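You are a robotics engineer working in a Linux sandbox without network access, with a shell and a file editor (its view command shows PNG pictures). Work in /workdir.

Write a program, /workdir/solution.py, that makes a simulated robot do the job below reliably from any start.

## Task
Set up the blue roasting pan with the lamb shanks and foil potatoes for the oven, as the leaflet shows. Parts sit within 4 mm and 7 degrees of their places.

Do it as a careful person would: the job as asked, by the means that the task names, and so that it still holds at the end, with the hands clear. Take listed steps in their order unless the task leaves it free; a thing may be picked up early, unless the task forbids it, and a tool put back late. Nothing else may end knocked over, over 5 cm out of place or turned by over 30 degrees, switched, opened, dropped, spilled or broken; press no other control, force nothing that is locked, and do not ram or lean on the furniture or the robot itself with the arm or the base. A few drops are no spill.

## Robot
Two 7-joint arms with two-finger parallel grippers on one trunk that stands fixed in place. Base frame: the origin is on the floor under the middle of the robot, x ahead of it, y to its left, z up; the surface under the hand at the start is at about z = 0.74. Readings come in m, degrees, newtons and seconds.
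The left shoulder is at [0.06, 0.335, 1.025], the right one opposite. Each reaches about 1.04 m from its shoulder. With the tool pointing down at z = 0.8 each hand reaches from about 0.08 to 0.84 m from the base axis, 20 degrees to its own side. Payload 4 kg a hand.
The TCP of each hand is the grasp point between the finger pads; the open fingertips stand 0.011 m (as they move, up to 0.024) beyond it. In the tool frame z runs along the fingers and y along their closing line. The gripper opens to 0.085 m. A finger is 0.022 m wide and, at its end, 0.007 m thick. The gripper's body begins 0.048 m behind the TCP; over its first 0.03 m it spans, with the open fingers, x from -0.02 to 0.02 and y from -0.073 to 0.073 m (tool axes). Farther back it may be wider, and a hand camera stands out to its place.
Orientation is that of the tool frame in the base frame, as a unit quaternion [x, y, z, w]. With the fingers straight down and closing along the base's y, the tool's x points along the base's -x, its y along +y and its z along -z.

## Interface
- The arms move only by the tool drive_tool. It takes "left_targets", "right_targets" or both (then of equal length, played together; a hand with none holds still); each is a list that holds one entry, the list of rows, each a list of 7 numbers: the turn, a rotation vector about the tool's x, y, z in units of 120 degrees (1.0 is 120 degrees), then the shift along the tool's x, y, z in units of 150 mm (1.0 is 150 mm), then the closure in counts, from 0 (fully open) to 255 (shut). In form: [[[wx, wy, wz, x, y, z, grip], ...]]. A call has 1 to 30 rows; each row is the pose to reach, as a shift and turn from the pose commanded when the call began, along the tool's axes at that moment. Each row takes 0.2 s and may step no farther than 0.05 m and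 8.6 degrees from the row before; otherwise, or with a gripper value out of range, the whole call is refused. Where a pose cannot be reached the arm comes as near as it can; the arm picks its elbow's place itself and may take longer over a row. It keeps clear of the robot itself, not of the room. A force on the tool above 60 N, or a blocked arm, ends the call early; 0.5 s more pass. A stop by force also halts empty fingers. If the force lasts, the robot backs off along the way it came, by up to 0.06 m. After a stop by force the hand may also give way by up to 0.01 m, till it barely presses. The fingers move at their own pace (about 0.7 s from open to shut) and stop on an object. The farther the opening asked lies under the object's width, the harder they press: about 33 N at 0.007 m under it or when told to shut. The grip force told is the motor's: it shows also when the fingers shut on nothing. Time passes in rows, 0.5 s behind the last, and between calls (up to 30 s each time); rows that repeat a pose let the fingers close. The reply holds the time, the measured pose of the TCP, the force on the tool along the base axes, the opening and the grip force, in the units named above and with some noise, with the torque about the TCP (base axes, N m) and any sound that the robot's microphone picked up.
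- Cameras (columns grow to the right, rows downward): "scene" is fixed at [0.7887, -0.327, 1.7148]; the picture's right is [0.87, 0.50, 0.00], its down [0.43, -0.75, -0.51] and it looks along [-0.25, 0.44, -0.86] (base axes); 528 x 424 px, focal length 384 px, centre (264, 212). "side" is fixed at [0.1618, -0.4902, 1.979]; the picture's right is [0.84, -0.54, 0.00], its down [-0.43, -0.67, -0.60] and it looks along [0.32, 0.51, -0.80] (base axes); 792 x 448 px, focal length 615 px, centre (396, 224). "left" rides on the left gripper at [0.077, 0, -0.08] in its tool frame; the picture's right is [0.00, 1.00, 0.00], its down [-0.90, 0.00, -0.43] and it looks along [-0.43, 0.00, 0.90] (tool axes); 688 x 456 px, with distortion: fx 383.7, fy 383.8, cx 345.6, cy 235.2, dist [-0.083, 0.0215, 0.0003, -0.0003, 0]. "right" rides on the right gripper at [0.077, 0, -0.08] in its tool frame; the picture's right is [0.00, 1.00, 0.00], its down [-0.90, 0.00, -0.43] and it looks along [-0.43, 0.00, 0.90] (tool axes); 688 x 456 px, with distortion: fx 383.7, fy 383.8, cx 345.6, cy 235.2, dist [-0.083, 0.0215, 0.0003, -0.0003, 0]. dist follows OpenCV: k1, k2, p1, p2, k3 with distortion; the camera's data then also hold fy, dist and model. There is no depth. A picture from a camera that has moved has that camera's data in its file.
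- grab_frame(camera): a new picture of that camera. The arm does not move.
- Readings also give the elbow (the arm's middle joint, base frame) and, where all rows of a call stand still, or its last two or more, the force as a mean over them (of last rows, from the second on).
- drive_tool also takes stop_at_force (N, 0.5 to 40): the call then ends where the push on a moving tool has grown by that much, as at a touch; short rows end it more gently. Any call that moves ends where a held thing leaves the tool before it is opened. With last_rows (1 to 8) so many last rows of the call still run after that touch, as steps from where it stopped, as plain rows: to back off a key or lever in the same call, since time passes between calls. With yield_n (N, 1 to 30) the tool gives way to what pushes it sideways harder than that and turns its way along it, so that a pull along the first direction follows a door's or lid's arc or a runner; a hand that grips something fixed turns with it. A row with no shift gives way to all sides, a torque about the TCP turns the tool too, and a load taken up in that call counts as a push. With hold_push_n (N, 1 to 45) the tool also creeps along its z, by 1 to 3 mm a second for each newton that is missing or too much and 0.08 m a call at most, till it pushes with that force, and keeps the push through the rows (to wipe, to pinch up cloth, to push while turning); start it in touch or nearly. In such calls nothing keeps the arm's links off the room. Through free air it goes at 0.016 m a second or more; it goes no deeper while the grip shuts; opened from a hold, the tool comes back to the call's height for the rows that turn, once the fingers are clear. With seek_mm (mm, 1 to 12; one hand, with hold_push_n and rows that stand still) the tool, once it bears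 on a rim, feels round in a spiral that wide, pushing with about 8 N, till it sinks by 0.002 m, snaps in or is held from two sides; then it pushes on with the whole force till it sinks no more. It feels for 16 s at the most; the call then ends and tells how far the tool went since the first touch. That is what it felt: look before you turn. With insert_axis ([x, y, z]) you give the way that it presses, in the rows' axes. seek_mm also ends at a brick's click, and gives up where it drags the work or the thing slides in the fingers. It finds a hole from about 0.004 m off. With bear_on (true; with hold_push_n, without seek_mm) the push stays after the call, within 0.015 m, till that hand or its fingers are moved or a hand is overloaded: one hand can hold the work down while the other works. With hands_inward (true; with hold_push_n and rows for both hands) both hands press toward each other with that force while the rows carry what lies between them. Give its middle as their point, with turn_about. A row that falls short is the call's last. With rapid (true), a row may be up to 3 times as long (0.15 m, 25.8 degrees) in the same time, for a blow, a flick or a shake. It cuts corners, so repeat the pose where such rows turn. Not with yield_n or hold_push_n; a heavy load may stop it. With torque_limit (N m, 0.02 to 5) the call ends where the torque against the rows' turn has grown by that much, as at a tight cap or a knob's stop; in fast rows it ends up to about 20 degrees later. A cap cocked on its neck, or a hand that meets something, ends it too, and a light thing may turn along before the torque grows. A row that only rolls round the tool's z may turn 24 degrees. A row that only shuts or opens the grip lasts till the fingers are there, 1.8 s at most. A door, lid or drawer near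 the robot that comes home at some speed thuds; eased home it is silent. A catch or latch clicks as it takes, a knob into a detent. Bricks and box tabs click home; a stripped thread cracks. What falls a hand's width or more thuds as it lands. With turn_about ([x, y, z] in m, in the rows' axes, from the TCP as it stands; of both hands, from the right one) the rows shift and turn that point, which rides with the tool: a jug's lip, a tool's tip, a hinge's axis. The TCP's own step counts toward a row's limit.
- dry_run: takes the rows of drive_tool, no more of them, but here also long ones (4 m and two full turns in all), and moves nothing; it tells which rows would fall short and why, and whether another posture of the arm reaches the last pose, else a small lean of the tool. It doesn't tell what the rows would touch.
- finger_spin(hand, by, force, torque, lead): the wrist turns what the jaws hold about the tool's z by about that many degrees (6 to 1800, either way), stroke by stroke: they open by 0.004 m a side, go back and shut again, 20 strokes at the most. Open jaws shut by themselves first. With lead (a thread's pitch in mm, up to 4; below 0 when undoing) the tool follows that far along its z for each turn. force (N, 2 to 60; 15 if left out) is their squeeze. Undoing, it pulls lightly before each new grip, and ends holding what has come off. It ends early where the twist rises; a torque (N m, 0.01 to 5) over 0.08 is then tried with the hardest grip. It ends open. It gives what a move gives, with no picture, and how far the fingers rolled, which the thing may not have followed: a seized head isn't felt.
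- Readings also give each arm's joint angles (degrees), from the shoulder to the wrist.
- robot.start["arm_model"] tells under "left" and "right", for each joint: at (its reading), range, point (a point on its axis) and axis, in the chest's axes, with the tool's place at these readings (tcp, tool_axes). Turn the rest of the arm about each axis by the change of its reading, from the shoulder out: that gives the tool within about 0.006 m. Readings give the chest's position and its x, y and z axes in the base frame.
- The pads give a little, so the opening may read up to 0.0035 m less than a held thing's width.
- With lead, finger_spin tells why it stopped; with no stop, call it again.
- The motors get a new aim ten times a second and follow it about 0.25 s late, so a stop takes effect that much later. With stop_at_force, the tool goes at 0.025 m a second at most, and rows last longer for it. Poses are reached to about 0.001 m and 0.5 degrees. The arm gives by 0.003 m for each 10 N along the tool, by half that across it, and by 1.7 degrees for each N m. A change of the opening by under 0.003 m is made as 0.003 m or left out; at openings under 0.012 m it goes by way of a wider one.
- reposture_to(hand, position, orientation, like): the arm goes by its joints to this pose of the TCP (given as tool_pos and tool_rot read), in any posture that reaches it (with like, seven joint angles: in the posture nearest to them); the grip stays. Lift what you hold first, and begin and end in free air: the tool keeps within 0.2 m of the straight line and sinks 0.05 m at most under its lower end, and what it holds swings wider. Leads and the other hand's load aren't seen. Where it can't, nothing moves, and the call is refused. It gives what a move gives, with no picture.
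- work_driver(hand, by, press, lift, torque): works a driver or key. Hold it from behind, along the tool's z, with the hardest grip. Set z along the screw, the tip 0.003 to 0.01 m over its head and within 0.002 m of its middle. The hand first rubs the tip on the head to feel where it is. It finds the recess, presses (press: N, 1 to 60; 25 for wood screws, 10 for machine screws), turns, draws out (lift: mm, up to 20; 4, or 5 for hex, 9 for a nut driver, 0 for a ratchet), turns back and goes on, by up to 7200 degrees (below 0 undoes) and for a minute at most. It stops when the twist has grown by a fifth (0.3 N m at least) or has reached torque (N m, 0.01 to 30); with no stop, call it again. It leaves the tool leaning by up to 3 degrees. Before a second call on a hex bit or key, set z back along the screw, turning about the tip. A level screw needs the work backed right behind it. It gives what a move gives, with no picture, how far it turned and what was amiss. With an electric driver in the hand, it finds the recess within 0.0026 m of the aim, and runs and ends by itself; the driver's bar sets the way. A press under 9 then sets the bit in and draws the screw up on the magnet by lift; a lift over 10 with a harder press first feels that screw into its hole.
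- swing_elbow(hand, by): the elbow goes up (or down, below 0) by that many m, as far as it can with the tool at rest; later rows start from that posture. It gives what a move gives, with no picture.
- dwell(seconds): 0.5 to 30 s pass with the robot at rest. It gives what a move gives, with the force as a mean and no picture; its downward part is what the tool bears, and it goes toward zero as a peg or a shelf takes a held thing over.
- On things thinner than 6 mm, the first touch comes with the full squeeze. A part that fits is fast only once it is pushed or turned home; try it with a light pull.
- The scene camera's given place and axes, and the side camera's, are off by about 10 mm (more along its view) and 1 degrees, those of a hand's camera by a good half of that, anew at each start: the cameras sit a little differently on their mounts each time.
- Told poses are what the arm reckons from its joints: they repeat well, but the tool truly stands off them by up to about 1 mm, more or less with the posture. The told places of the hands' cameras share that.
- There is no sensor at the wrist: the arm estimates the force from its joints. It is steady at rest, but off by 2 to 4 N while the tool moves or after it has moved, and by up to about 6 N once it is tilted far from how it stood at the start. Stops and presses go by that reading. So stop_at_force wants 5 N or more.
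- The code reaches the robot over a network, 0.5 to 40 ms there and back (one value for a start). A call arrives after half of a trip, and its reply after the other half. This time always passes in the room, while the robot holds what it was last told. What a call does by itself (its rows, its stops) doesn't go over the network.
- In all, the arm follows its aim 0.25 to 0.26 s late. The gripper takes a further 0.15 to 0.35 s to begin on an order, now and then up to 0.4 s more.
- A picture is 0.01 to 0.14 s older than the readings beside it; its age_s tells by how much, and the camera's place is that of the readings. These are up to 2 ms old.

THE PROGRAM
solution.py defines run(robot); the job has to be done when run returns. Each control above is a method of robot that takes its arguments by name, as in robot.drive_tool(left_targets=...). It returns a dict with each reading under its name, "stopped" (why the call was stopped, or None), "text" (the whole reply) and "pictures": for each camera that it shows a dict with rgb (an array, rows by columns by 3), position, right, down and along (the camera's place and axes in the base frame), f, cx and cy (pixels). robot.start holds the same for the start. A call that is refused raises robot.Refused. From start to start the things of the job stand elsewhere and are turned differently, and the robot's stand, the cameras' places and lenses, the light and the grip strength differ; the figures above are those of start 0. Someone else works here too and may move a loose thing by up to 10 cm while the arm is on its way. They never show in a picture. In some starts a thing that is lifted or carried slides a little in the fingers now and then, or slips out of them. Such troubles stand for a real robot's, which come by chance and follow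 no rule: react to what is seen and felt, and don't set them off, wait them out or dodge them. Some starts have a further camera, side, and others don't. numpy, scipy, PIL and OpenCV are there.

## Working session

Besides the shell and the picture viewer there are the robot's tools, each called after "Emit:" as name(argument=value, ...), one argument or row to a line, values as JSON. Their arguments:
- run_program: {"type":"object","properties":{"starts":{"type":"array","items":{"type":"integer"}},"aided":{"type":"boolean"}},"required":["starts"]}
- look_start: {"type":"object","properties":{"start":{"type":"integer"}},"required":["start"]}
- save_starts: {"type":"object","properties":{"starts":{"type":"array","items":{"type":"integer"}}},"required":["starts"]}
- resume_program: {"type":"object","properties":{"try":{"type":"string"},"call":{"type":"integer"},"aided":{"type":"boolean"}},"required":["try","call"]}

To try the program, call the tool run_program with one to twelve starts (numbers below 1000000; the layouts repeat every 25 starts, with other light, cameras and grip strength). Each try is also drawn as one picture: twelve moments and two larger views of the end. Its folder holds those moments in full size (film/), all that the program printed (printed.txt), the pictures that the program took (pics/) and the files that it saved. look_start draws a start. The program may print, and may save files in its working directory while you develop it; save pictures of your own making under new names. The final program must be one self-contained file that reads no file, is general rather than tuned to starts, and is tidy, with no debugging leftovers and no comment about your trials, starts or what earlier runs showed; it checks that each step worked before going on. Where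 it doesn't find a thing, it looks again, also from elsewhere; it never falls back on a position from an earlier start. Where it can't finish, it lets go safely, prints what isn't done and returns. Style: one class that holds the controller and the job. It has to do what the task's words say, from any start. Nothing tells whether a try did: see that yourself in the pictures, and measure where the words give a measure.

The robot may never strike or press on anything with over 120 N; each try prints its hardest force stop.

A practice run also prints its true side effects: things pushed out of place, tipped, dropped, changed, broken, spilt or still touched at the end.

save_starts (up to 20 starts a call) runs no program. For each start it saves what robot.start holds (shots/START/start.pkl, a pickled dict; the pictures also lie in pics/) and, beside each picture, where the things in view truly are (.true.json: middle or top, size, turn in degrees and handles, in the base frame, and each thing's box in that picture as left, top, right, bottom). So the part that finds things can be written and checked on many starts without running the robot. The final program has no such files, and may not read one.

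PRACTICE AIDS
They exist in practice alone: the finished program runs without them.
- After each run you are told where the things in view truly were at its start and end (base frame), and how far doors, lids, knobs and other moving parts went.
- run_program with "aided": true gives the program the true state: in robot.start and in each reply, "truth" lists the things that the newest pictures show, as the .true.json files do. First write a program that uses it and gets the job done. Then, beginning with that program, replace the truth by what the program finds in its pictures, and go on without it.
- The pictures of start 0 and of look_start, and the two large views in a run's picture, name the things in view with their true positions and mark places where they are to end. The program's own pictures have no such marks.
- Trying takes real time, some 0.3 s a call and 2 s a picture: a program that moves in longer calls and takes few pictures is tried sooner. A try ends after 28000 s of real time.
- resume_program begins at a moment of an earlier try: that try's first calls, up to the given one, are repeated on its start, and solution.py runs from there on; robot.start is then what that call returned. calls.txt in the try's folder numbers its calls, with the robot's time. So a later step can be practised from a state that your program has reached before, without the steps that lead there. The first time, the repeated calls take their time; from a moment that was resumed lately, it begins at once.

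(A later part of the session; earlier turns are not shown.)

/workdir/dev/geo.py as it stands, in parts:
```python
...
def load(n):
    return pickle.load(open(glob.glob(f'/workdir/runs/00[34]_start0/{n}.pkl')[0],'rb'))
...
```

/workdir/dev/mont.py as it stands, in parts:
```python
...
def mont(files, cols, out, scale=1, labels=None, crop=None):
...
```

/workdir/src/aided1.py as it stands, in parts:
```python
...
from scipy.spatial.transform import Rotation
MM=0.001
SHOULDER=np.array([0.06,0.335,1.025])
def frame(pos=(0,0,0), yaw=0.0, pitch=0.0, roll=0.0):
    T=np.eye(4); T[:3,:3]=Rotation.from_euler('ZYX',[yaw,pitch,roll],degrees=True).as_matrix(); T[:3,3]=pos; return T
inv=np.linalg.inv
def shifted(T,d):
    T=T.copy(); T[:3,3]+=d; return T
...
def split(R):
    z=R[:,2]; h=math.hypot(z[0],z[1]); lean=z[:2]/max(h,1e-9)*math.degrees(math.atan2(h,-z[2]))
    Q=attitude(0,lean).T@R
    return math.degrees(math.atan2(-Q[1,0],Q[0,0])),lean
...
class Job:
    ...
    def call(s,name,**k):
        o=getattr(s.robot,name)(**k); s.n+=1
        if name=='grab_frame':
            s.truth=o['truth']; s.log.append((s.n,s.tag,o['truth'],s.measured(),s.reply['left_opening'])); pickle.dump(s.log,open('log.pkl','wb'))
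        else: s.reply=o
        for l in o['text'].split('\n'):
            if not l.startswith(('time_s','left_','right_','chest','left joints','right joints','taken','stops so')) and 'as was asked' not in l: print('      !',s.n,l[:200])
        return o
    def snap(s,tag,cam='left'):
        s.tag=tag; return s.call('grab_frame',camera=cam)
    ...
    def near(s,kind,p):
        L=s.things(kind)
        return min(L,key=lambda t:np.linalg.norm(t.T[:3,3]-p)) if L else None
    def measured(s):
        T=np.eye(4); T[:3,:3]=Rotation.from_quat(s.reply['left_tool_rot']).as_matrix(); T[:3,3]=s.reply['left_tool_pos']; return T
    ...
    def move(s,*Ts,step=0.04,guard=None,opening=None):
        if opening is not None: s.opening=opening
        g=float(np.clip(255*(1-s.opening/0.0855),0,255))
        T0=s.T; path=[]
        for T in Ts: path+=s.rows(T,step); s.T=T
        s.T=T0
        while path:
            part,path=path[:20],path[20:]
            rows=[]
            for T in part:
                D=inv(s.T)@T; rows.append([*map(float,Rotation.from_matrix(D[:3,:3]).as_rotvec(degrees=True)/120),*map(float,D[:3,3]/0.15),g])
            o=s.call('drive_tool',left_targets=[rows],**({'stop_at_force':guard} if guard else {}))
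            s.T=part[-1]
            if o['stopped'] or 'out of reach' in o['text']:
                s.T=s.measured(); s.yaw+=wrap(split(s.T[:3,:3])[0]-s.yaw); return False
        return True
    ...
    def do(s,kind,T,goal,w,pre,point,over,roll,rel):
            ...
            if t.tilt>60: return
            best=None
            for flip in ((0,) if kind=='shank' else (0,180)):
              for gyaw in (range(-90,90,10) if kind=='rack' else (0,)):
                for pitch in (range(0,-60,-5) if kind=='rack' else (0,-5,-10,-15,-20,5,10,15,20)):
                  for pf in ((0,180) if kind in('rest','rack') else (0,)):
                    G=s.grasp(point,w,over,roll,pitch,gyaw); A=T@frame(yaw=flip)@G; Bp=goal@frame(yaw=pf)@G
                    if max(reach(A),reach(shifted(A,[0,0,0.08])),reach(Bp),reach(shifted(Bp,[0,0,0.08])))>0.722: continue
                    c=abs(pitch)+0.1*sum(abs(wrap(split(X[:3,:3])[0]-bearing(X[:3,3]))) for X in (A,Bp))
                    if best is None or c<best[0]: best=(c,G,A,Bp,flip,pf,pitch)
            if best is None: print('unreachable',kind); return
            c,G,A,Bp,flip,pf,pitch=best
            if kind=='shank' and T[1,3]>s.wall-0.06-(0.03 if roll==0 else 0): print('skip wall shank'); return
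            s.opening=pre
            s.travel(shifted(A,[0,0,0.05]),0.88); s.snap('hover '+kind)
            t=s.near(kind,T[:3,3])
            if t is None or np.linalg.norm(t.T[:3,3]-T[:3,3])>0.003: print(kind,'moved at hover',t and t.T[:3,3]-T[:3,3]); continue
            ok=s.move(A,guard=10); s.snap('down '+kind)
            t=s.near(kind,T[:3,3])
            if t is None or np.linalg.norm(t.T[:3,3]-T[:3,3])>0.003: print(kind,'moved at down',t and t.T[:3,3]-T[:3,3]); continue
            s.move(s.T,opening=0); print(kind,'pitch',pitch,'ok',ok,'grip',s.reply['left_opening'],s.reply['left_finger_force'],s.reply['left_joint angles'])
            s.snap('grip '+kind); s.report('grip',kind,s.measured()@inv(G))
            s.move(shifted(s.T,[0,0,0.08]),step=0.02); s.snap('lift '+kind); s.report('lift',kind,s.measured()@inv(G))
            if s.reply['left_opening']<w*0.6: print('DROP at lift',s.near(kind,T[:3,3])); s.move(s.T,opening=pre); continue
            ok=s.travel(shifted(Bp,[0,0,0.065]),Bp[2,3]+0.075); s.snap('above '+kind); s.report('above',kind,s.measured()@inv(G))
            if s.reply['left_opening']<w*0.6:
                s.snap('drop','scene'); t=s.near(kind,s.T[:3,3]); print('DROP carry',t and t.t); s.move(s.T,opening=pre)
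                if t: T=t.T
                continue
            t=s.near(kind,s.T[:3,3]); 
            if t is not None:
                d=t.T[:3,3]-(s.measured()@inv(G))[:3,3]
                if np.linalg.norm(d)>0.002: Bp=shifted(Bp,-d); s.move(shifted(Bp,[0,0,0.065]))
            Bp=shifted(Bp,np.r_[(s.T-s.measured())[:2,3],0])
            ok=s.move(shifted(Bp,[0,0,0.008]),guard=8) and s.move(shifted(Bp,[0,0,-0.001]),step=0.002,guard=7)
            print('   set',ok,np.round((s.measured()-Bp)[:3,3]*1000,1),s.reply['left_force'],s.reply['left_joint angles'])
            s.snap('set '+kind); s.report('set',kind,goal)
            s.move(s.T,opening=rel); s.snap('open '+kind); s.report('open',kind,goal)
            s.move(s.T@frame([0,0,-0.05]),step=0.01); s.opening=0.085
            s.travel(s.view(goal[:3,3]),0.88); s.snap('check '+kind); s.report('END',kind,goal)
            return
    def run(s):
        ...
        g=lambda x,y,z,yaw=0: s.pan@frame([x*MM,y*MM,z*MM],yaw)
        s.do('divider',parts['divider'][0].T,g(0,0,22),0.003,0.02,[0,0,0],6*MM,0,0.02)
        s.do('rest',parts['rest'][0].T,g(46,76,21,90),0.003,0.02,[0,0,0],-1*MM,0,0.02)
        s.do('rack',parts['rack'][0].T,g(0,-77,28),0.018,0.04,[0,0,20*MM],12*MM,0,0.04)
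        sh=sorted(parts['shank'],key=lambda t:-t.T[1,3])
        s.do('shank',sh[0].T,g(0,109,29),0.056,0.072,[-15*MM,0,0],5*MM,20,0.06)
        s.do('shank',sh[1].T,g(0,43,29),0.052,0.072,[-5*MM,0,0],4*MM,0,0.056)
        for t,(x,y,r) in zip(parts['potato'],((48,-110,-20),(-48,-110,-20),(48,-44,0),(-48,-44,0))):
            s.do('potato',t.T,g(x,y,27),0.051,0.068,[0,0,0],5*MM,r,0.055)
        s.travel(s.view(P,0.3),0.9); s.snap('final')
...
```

Emit:
run_program(
  starts=[4],
  aided=true,
)

```text
start 4: the program ran to its end; ended at 279 s after 223 calls; force stops 0; side effects: none; picture: runs/007_start4/film.png
truly, at the start (base frame, m): pan divider middle [0.511, 0.348, 0.762], turned 179.0 degrees; bone rest middle [0.542, 0.655, 0.761], turned -97.0 degrees; potato rack middle [0.884, 0.051, 0.768], turned -127.0 degrees; lamb shank middle [0.694, 0.693, 0.779], turned 4.0 degrees; lamb shank middle [0.734, 0.611, 0.779], turned 2.0 degrees; foil-wrapped potato middle [0.412, 0.434, 0.764], turned 140.0 degrees; foil-wrapped potato middle [0.591, -0.031, 0.764], turned -102.0 degrees; foil-wrapped potato middle [0.521, 0.127, 0.764], turned -12.0 degrees; foil-wrapped potato middle [0.424, 0.259, 0.764], turned 151.0 degrees; flame ring middle [0.58, -0.17, 0.746], turned -90.0 degrees; gas knob middle [0.513, -0.26, 0.752], turned -90.0 degrees; blue roasting pan middle [0.68, 0.365, 0.766], turned -90.0 degrees
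truly, at the end (base frame, m): pan divider middle [0.68, 0.365, 0.767], turned 90.0 degrees; bone rest middle [0.524, 0.706, 0.761], turned -97.0 degrees; potato rack middle [0.679, 0.288, 0.773], turned -90.0 degrees; lamb shank middle [0.679, 0.478, 0.774], turned 1.0 degrees; lamb shank middle [0.678, 0.408, 0.774], turned 0.0 degrees; foil-wrapped potato middle [0.729, 0.253, 0.773], turned -180.0 degrees; foil-wrapped potato middle [0.632, 0.255, 0.773], turned 179.0 degrees; foil-wrapped potato middle [0.728, 0.321, 0.773], turned 1.0 degrees; foil-wrapped potato middle [0.634, 0.321, 0.773], turned -180.0 degrees; blue roasting pan middle [0.68, 0.365, 0.766], turned -90.0 degrees; leaflet middle [0.937, 0.404, 0.873], turned -89.0 degrees; red meat board middle [0.693, 0.647, 0.745], turned -90.0 degrees; inner crown middle [0.513, -0.447, 0.748], turned -90.0 degrees; gas jet middle [0.515, -0.32, 0.749], turned -90.0 degrees; gas knob middle [0.513, -0.26, 0.752], turned -90.0 degrees; ring cover middle [0.616, -0.565, 0.746], turned -90.0 degrees
2] yaw 0 tilt 0 open 0.0528
   lift t=172.2 err [-0.  -0.2 -1.2] yaw 0 tilt 0 open 0.0528
   above t=175.2 err [-0.5  0.9 -0.7] yaw 0 tilt 0 open 0.0528
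   set True [-0.3  1.1  1.2] [0.2, 1.3, 3.9] [-12.1, 53.2, -9.0, 72.1, 8.8, 50.4, 1.7]
   set t=179.5 err [0. 0. 0.] yaw 0 tilt 0 open 0.0528
   open t=181.2 err [0. 0. 0.] yaw 0 tilt 0 open 0.056
   END t=185.2 err [-2.  0.  0.] yaw 0 tilt 0 open 0.0852
potato pitch 0 ok True grip 0.0501 27.3 [-37.4, 45.7, -20.3, 102.3, 6.3, 51.8, 56.3]
   grip t=195.4 err [ 1.  -0.8  0.6] yaw 0 tilt 0 open 0.0501
   lift t=196.8 err [ 0.9 -0.6  0.4] yaw 0 tilt 0 open 0.0501
   above t=199.7 err [1.4 0.2 1. ] yaw 0 tilt 0 open 0.0501
   set True [-0.5 -0.1  0.6] [0.6, -0.2, 3.9] [-7.5, 65.5, -12.4, 48.7, -9.3, 67.3, 6.0]
   set t=204.0 err [1. 0. 1.] yaw 0 tilt 0 open 0.0501
   open t=205.9 err [1. 0. 1.] yaw 0 tilt 0 open 0.0553
   END t=209.8 err [1. 0. 1.] yaw 0 tilt 0 open 0.0852
potato pitch 0 ok True grip 0.0497 26.4 [52.3, 51.4, 23.6, 87.3, -20.1, 26.6, -101.3]
   grip t=220.4 err [ 0.4 -0.4  1.5] yaw -1 tilt 0 open 0.0497
   lift t=221.8 err [ 0.6 -0.3  1.2] yaw -1 tilt 0 open 0.0497
   above t=225.3 err [-1.1 -0.6  0.9] yaw -1 tilt 0 open 0.0497
   set True [-0.5  0.3 -0.6] [-0.3, 0.0, 2.5] [-11.7, 53.8, -15.2, 77.5, -10.1, 50.9, 9.2]
   set t=229.7 err [ 0. -1.  1.] yaw -1 tilt 0 open 0.0497
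   open t=230.8 err [0. 0. 1.] yaw -1 tilt 0 open 0.0543
   END t=234.4 err [0. 0. 1.] yaw -1 tilt 0 open 0.0848
potato pitch 0 ok True grip 0.052 27.2 [20.8, 44.8, -4.7, 94.1, 5.3, 41.3, -15.7]
   grip t=242.1 err [1.2 0.3 1.4] yaw 0 tilt 1 open 0.052
   lift t=243.6 err [1.4 0.4 0.8] yaw 0 tilt 1 open 0.052
   above t=246.1 err [1.6 0.8 1.6] yaw 1 tilt 1 open 0.052
   set True [-0.6  0.4  1. ] [1.2, 0.5, 4.8] [0.2, 62.8, -1.4, 49.8, 1.4, 67.0, -1.3]
   set t=251.2 err [-0.  0.  1.] yaw 1 tilt 0 open 0.052
   open t=253.4 err [-0.  0.  1.] yaw 1 tilt 0 open 0.0549
   END t=257.0 err [-0.  0.  1.] yaw 1 tilt 0 open 0.0848
potato pitch 0 ok True grip 0.052 26.6 [5.9, 34.5, -6.9, 120.6, 9.9, 25.3, 8.6]
   grip t=265.7 err [ 1.5 -0.3  0.7] yaw 0 tilt 1 open 0.052
   lift t=267.2 err [ 1.5 -0.1  0.1] yaw 0 tilt 1 open 0.052
   above t=269.4 err [1.7 0.3 0.1] yaw 0 tilt 1 open 0.052
   set True [-0.6  0.3  0.1] [1.2, 0.1, 2.9] [0.4, 50.6, -0.8, 77.6, 1.0, 51.7, -1.4]
   set t=273.7 err [2. 0. 1.] yaw 0 tilt 0 open 0.052
   open t=274.8 err [2. 0. 1.] yaw 0 tilt 0 open 0.0549
   END t=278.3 err [2. 0. 1.] yaw 0 tilt 0 open 0.0848
```

```bash
cd /workdir; head -42 runs/007_start4/printed.txt | cut -c1-200; tail -2 runs/007_start4/calls.txt; ls runs/007_start4/pics | tail -3; python3 -c "
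import pickle
L=pickle.load(open('runs/007_start4/log.pkl','rb')); print([(l[0],l[1]) for l in L])"
```

```text
15.3 [0.8, 7.0, 2.1, 94.8, -0.8, 63.2, 1.3] [-5.7, -1.0, 11.6, 101.2, 0.2, 80.0, 17.4]
divider pitch 0 ok True grip 0.0029 22.0 [3.6, 40.1, 9.0, 105.1, -10.0, 35.5, -77.7]
   grip t=52.0 err [0.1 0.7 0.1] yaw 0 tilt 0 open 0.0029
   lift t=53.4 err [ 0.2 -0.1  0.1] yaw 0 tilt 0 open 0.0029
   above t=57.3 err [-0.5  0.2 -0.1] yaw 0 tilt 0 open 0.0029
   set True [ 0.4  0.3 -0.2] [1.0, 0.0, 1.8] [-8.2, 57.4, -10.8, 63.8, 10.6, 59.6, -3.1]
   set t=61.6 err [0. 1. 0.] yaw 0 tilt 0 open 0.0029
   open t=62.8 err [0. 1. 0.] yaw 0 tilt 0 open 0.02
   END t=66.1 err [0. 1. 0.] yaw 0 tilt 0 open 0.0848
rest moved at hover [-0.018  0.051  0.   ]
rest pitch 0 ok False grip 0.0 21.9 [-33.0, 46.9, 6.2, 74.3, -1.2, 55.1, -44.9]
   grip t=80.7 err [  0.5   8.2 -55.5] yaw 0 tilt 0 open 0.0
   lift t=82.0 err [  -7.1    8.3 -134.9] yaw 0 tilt 0 open 0.0
DROP at lift namespace(T=array([[-0.1219,  0.9925,  0.    ,  0.524 ],
       [-0.9925, -0.1219, -0.    ,  0.706 ],
       [-0.    ,  0.    ,  1.    ,  0.761 ],
       [ 0.    ,  0.    ,  0.    ,  1.    ]]), tilt=0, t={'name': 'bone rest', 'centre': [0.524, 0.706, 0.761], 'size': [0.116, 0.024, 0.042], 'yaw': -97.0, 'tilt': 0, 'foot_top_z': [0.74, 0.782]})
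rest pitch 0 ok False grip 0.0 21.5 [-32.2, 46.5, 7.7, 74.8, -2.7, 54.7, -43.9]
   grip t=92.2 err [ -0.2   9.4 -57.8] yaw 0 tilt 0 open 0.0
   lift t=93.6 err [  -7.9   10.4 -137.1] yaw 0 tilt 0 open 0.0
DROP at lift namespace(T=array([[-0.1219,  0.9925,  0.    ,  0.524 ],
       [-0.9925, -0.1219, -0.    ,  0.706 ],
       [-0.    ,  0.    ,  1.    ,  0.761 ],
       [ 0.    ,  0.    ,  0.    ,  1.    ]]), tilt=0, t={'name': 'bone rest', 'centre': [0.524, 0.706, 0.761], 'size': [0.116, 0.024, 0.042], 'yaw': -97.0, 'tilt': 0, 'foot_top_z': [0.74, 0.782]})
rest pitch 0 ok False grip 0.0 22.0 [-31.8, 46.9, 8.6, 74.4, -3.6, 55.3, -43.0]
   grip t=103.6 err [  1.3   8.  -55.7] yaw 0 tilt 0 open 0.0
   lift t=104.9 err [  -5.6    9.1 -134.9] yaw 0 tilt 0 open 0.0
DROP at lift namespace(T=array([[-0.1219,  0.9925,  0.    ,  0.524 ],
       [-0.9925, -0.1219, -0.    ,  0.706 ],
       [-0.    ,  0.    ,  1.    ,  0.761 ],
       [ 0.    ,  0.    ,  0.    ,  1.    ]]), tilt=0, t={'name': 'bone rest', 'centre': [0.524, 0.706, 0.761], 'size': [0.116, 0.024, 0.042], 'yaw': -97.0, 'tilt': 0, 'foot_top_z': [0.74, 0.782]})
rack pitch -30 ok True grip 0.0175 26.8 [15.5, 73.5, -13.9, 30.3, 16.4, 47.0, -7.1]
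   grip t=119.2 err [  0.6   1.3 -10.4] yaw 0 tilt 0 open 0.0175
   lift t=121.4 err [  1.    1.3 -11.2] yaw 0 tilt 0 open 0.0175
   above t=125.8 err [  1.8   0.7 -10.4] yaw 0 tilt 1 open 0.0175
   set True [-0.4 -0.2  5.2] [2.3, 0.7, -1.1] [21.7, 42.9, 16.0, 99.9, 17.9, 13.2, -48.8]
   set t=131.6 err [-1. -1.  5.] yaw 0 tilt 1 open 0.0175
   open t=132.9 err [-1.  0.  0.] yaw 0 tilt 0 open 0.04
   END t=137.0 err [-1.  0.  0.] yaw 0 tilt 0 open 0.0844
shank pitch 0 ok False grip 0.0536 27.3 [-22.4, 65.1, -0.3, 45.0, 20.3, 65.2, 10.5]
   grip t=147.7 err [-0.7  4.5 -8.3] yaw 1 tilt 0 open 0.0536
   lift t=149.1 err [-0.3  3.9 -9. ] yaw 1 tilt 0 open 0.0536
222 279.2 s drive_tool
223 279.2 s grab_frame
253_left.png
255_left.json
255_left.png
[(4, 'survey'), (6, 'survey'), (8, 'survey'), (10, 'survey'), (12, 'survey'), (14, 'pan'), (16, 'pan'), (18, 'pan'), (20, 'pan'), (22, 'look divider'), (24, 'hover divider'), (26, 'down divider'), (28, 'grip divider'), (30, 'lift divider'), (32, 'above divider'), (35, 'set divider'), (37, 'open divider'), (40, 'check divider'), (42, 'look rest'), (44, 'hover rest'), (46, 'look rest'), (48, 'hover rest'), (50, 'down rest'), (52, 'grip rest'), (54, 'lift rest'), (57, 'look rest'), (59, 'hover rest'), (61, 'down rest'), (63, 'grip rest'), (65, 'lift rest'), (68, 'look rest'), (70, 'hover rest'), (72, 'down rest'), (74, 'grip rest'), (76, 'lift rest'), (80, 'look rack'), (82, 'hover rack'), (84, 'down rack'), (86, 'grip rack'), (88, 'lift rack'), (90, 'above rack'), (94, 'set rack'), (96, 'open rack'), (99, 'check rack'), (101, 'look shank'), (103, 'hover shank'), (105, 'down shank'), (107, 'grip shank'), (109, 'lift shank'), (111, 'above shank'), (115, 'set shank'), (117, 'open shank'), (120, 'check shank'), (122, 'look shank'), (124,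 'hover shank'), (126, 'down shank'), (128, 'grip shank'), (130, 'lift shank'), (132, 'above shank'), (135, 'set shank'), (137, 'open shank'), (140, 'check shank'), (142, 'look potato'), (144, 'hover potato'), (146, 'down potato'), (148, 'grip potato'), (150, 'lift potato'), (152, 'above potato'), (155, 'set potato'), (157, 'open potato'), (160, 'check potato'), (162, 'look potato'), (164, 'hover potato'), (166, 'down potato'), (168, 'grip potato'), (170, 'lift potato'), (172, 'above potato'), (175, 'set potato'), (177, 'open potato'), (180, 'check potato'), (182, 'look potato'), (184, 'hover potato'), (186, 'down potato'), (188, 'grip potato'), (190, 'lift potato'), (192, 'above potato'), (196, 'set potato'), (198, 'open potato'), (201, 'check potato'), (203, 'look potato'), (205, 'hover potato'), (207, 'down potato'), (209, 'grip potato'), (211, 'lift potato'), (213, 'above potato'), (216, 'set potato'), (218, 'open potato'), (221, 'check potato'), (223, 'final')]
```

```bash
cd /workdir; sed -n 43,52p runs/007_start4/printed.txt | cut -c1-160; cat > dev/data.py <<'E'
import pickle,glob,json,numpy as np,os
from PIL import Image
def shots(run):
    run=glob.glob(f'/workdir/runs/{run}*')[0] if not os.path.isdir(str(run)) else run
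    L=pickle.load(open(run+'/log.pkl','rb'))
    F=[f for f in sorted(glob.glob(run+'/pics/*.png'),key=lambda f:int(os.path.basename(f).split('_')[0])) if not os.path.basename(f).startswith('000')]
    out=[]
    for l,f in zip(L,F): out.append(dict(n=l[0],tag=l[1],truth=l[2],tool=l[3],opening=l[4],file=f))
    return out
def pic(s):
    p=json.load(open(s['file'][:-3]+'json')); p['rgb']=np.array(Image.open(s['file']).convert('RGB')); return p
E
cd dev; python3 -c "
from data import *; from mont import *
S={s['n']:s for s in shots('007')}
n=[24,32,35,44,82,90,103,111,132,144,152,213,217 if 217 in S else 221,223,4,10]
mont([S[k]['file'] for k in n],4,'../view/a.png',0.72,[S[k]['tag'] for k in n])"
```

```text
   above t=152.0 err [-0.   3.9 -8.1] yaw 1 tilt 1 open 0.0536
   set False [ 1.1 -0.2  2.8] [0.3, 1.3, -0.8] [-1.9, 55.2, 2.0, 68.6, 21.9, 57.4, -9.4]
   set t=158.1 err [0. 0. 0.] yaw 1 tilt 5 open 0.0524
   open t=159.2 err [0. 3. 0.] yaw 1 tilt 0 open 0.0601
   END t=162.8 err [0. 3. 0.] yaw 1 tilt 0 open 0.0852
shank pitch -5 ok True grip 0.0528 26.3 [-25.8, 69.0, -8.5, 34.6, 6.5, 71.7, 19.4]
   grip t=170.9 err [-0.3  0.3 -1.2] yaw 0 tilt 0 open 0.0528
   lift t=172.2 err [-0.  -0.2 -1.2] yaw 0 tilt 0 open 0.0528
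   above t=175.2 err [-0.5  0.9 -0.7] yaw 0 tilt 0 open 0.0528
   set True [-0.3  1.1  1.2] [0.2, 1.3, 3.9] [-12.1, 53.2, -9.0, 72.1, 8.8, 50.4, 1.7]
```

View /workdir/view/a.png

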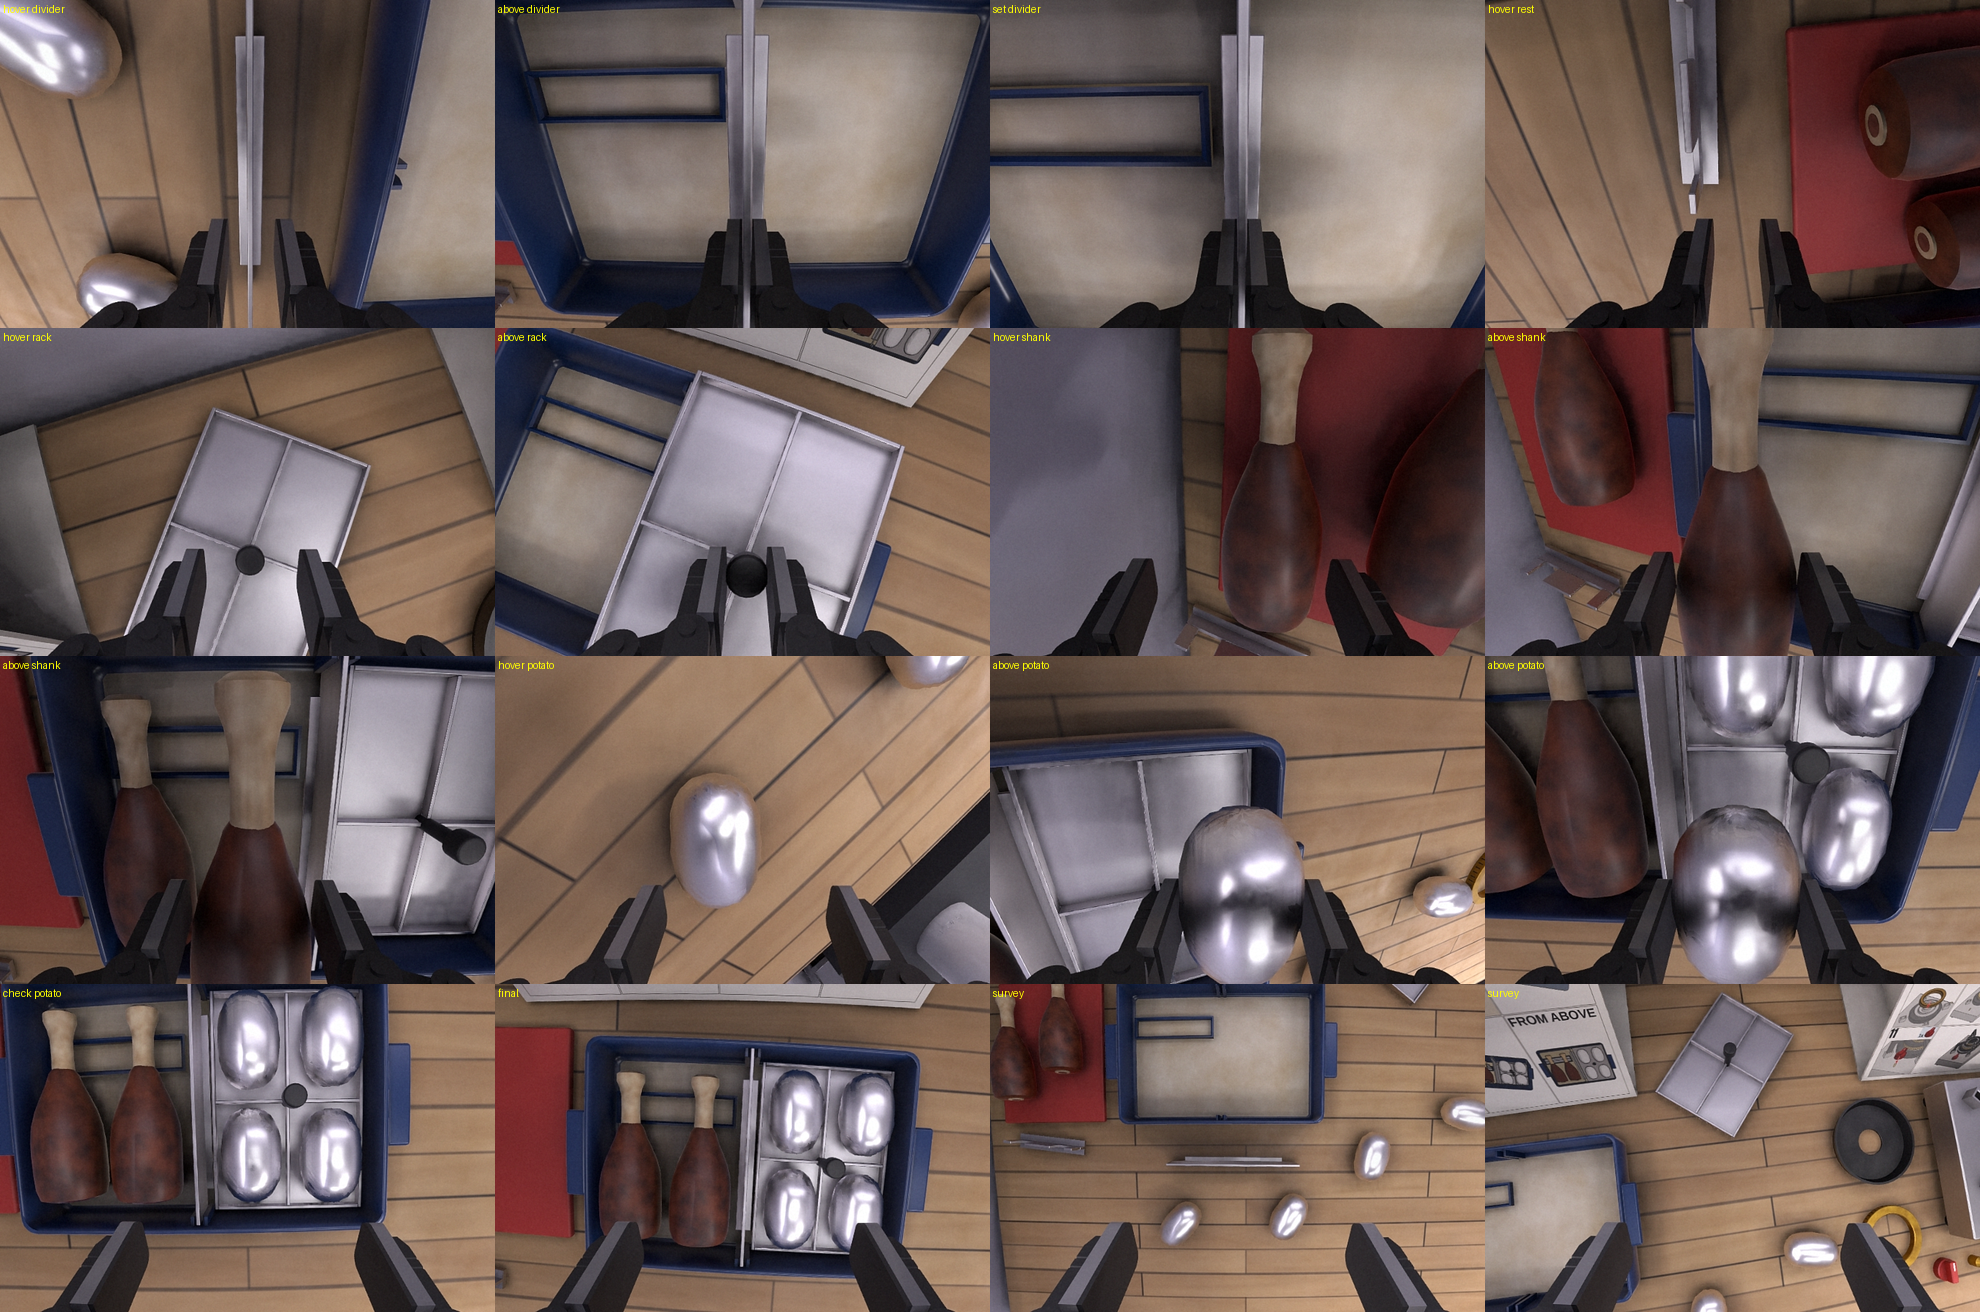

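```bash
cd /workdir; python3 - <<'E'
s=open('src/aided1.py').read()
s=s.replace("MM=0.001\n","MM=0.001\n_f=open('dev.txt','w')\ndef print(*a): _f.write(' '.join(map(str,a))+'\\n'); _f.flush()\n")
s=s.replace("        else: s.reply=o\n","        else: s.reply=o; s.truth=o['truth']\n")
s=s.replace("        T0=s.T; path=[]\n","        still=Ts[0] is s.T; s.T=s.measured(); Ts=[s.T] if still else Ts\n        T0=s.T; path=[]\n")
s=s.replace("Bp=shifted(Bp,np.r_[(s.T-s.measured())[:2,3],0])","pass")
s=s.replace("ok=s.move(A,guard=10); s.snap('down '+kind)","ok=s.move(A,guard=10)")
s=s.replace("s.snap('grip '+kind); ","").replace("s.snap('lift '+kind); ","").replace("s.snap('set '+kind); ","").replace("s.snap('open '+kind); ","")
s=s.replace("                    c=abs(pitch)","                    if (A@[0.1,0,-0.09,1])[1]>s.wall-0.03: continue\n                    c=abs(pitch)")
s=s.replace("print('DROP at lift',s.near(kind,T[:3,3]))","print('DROP at lift',s.near(kind,T[:3,3]).t)")
s=s.replace("s.move(s.T,opening=pre)\n","s.move(s.T,opening=pre)\n")
s=s.replace("27),0.051","28),0.051")
open('src/aided1.py','w').write(s); open('solution.py','w').write(s)
E
```

```text
(no output)
```

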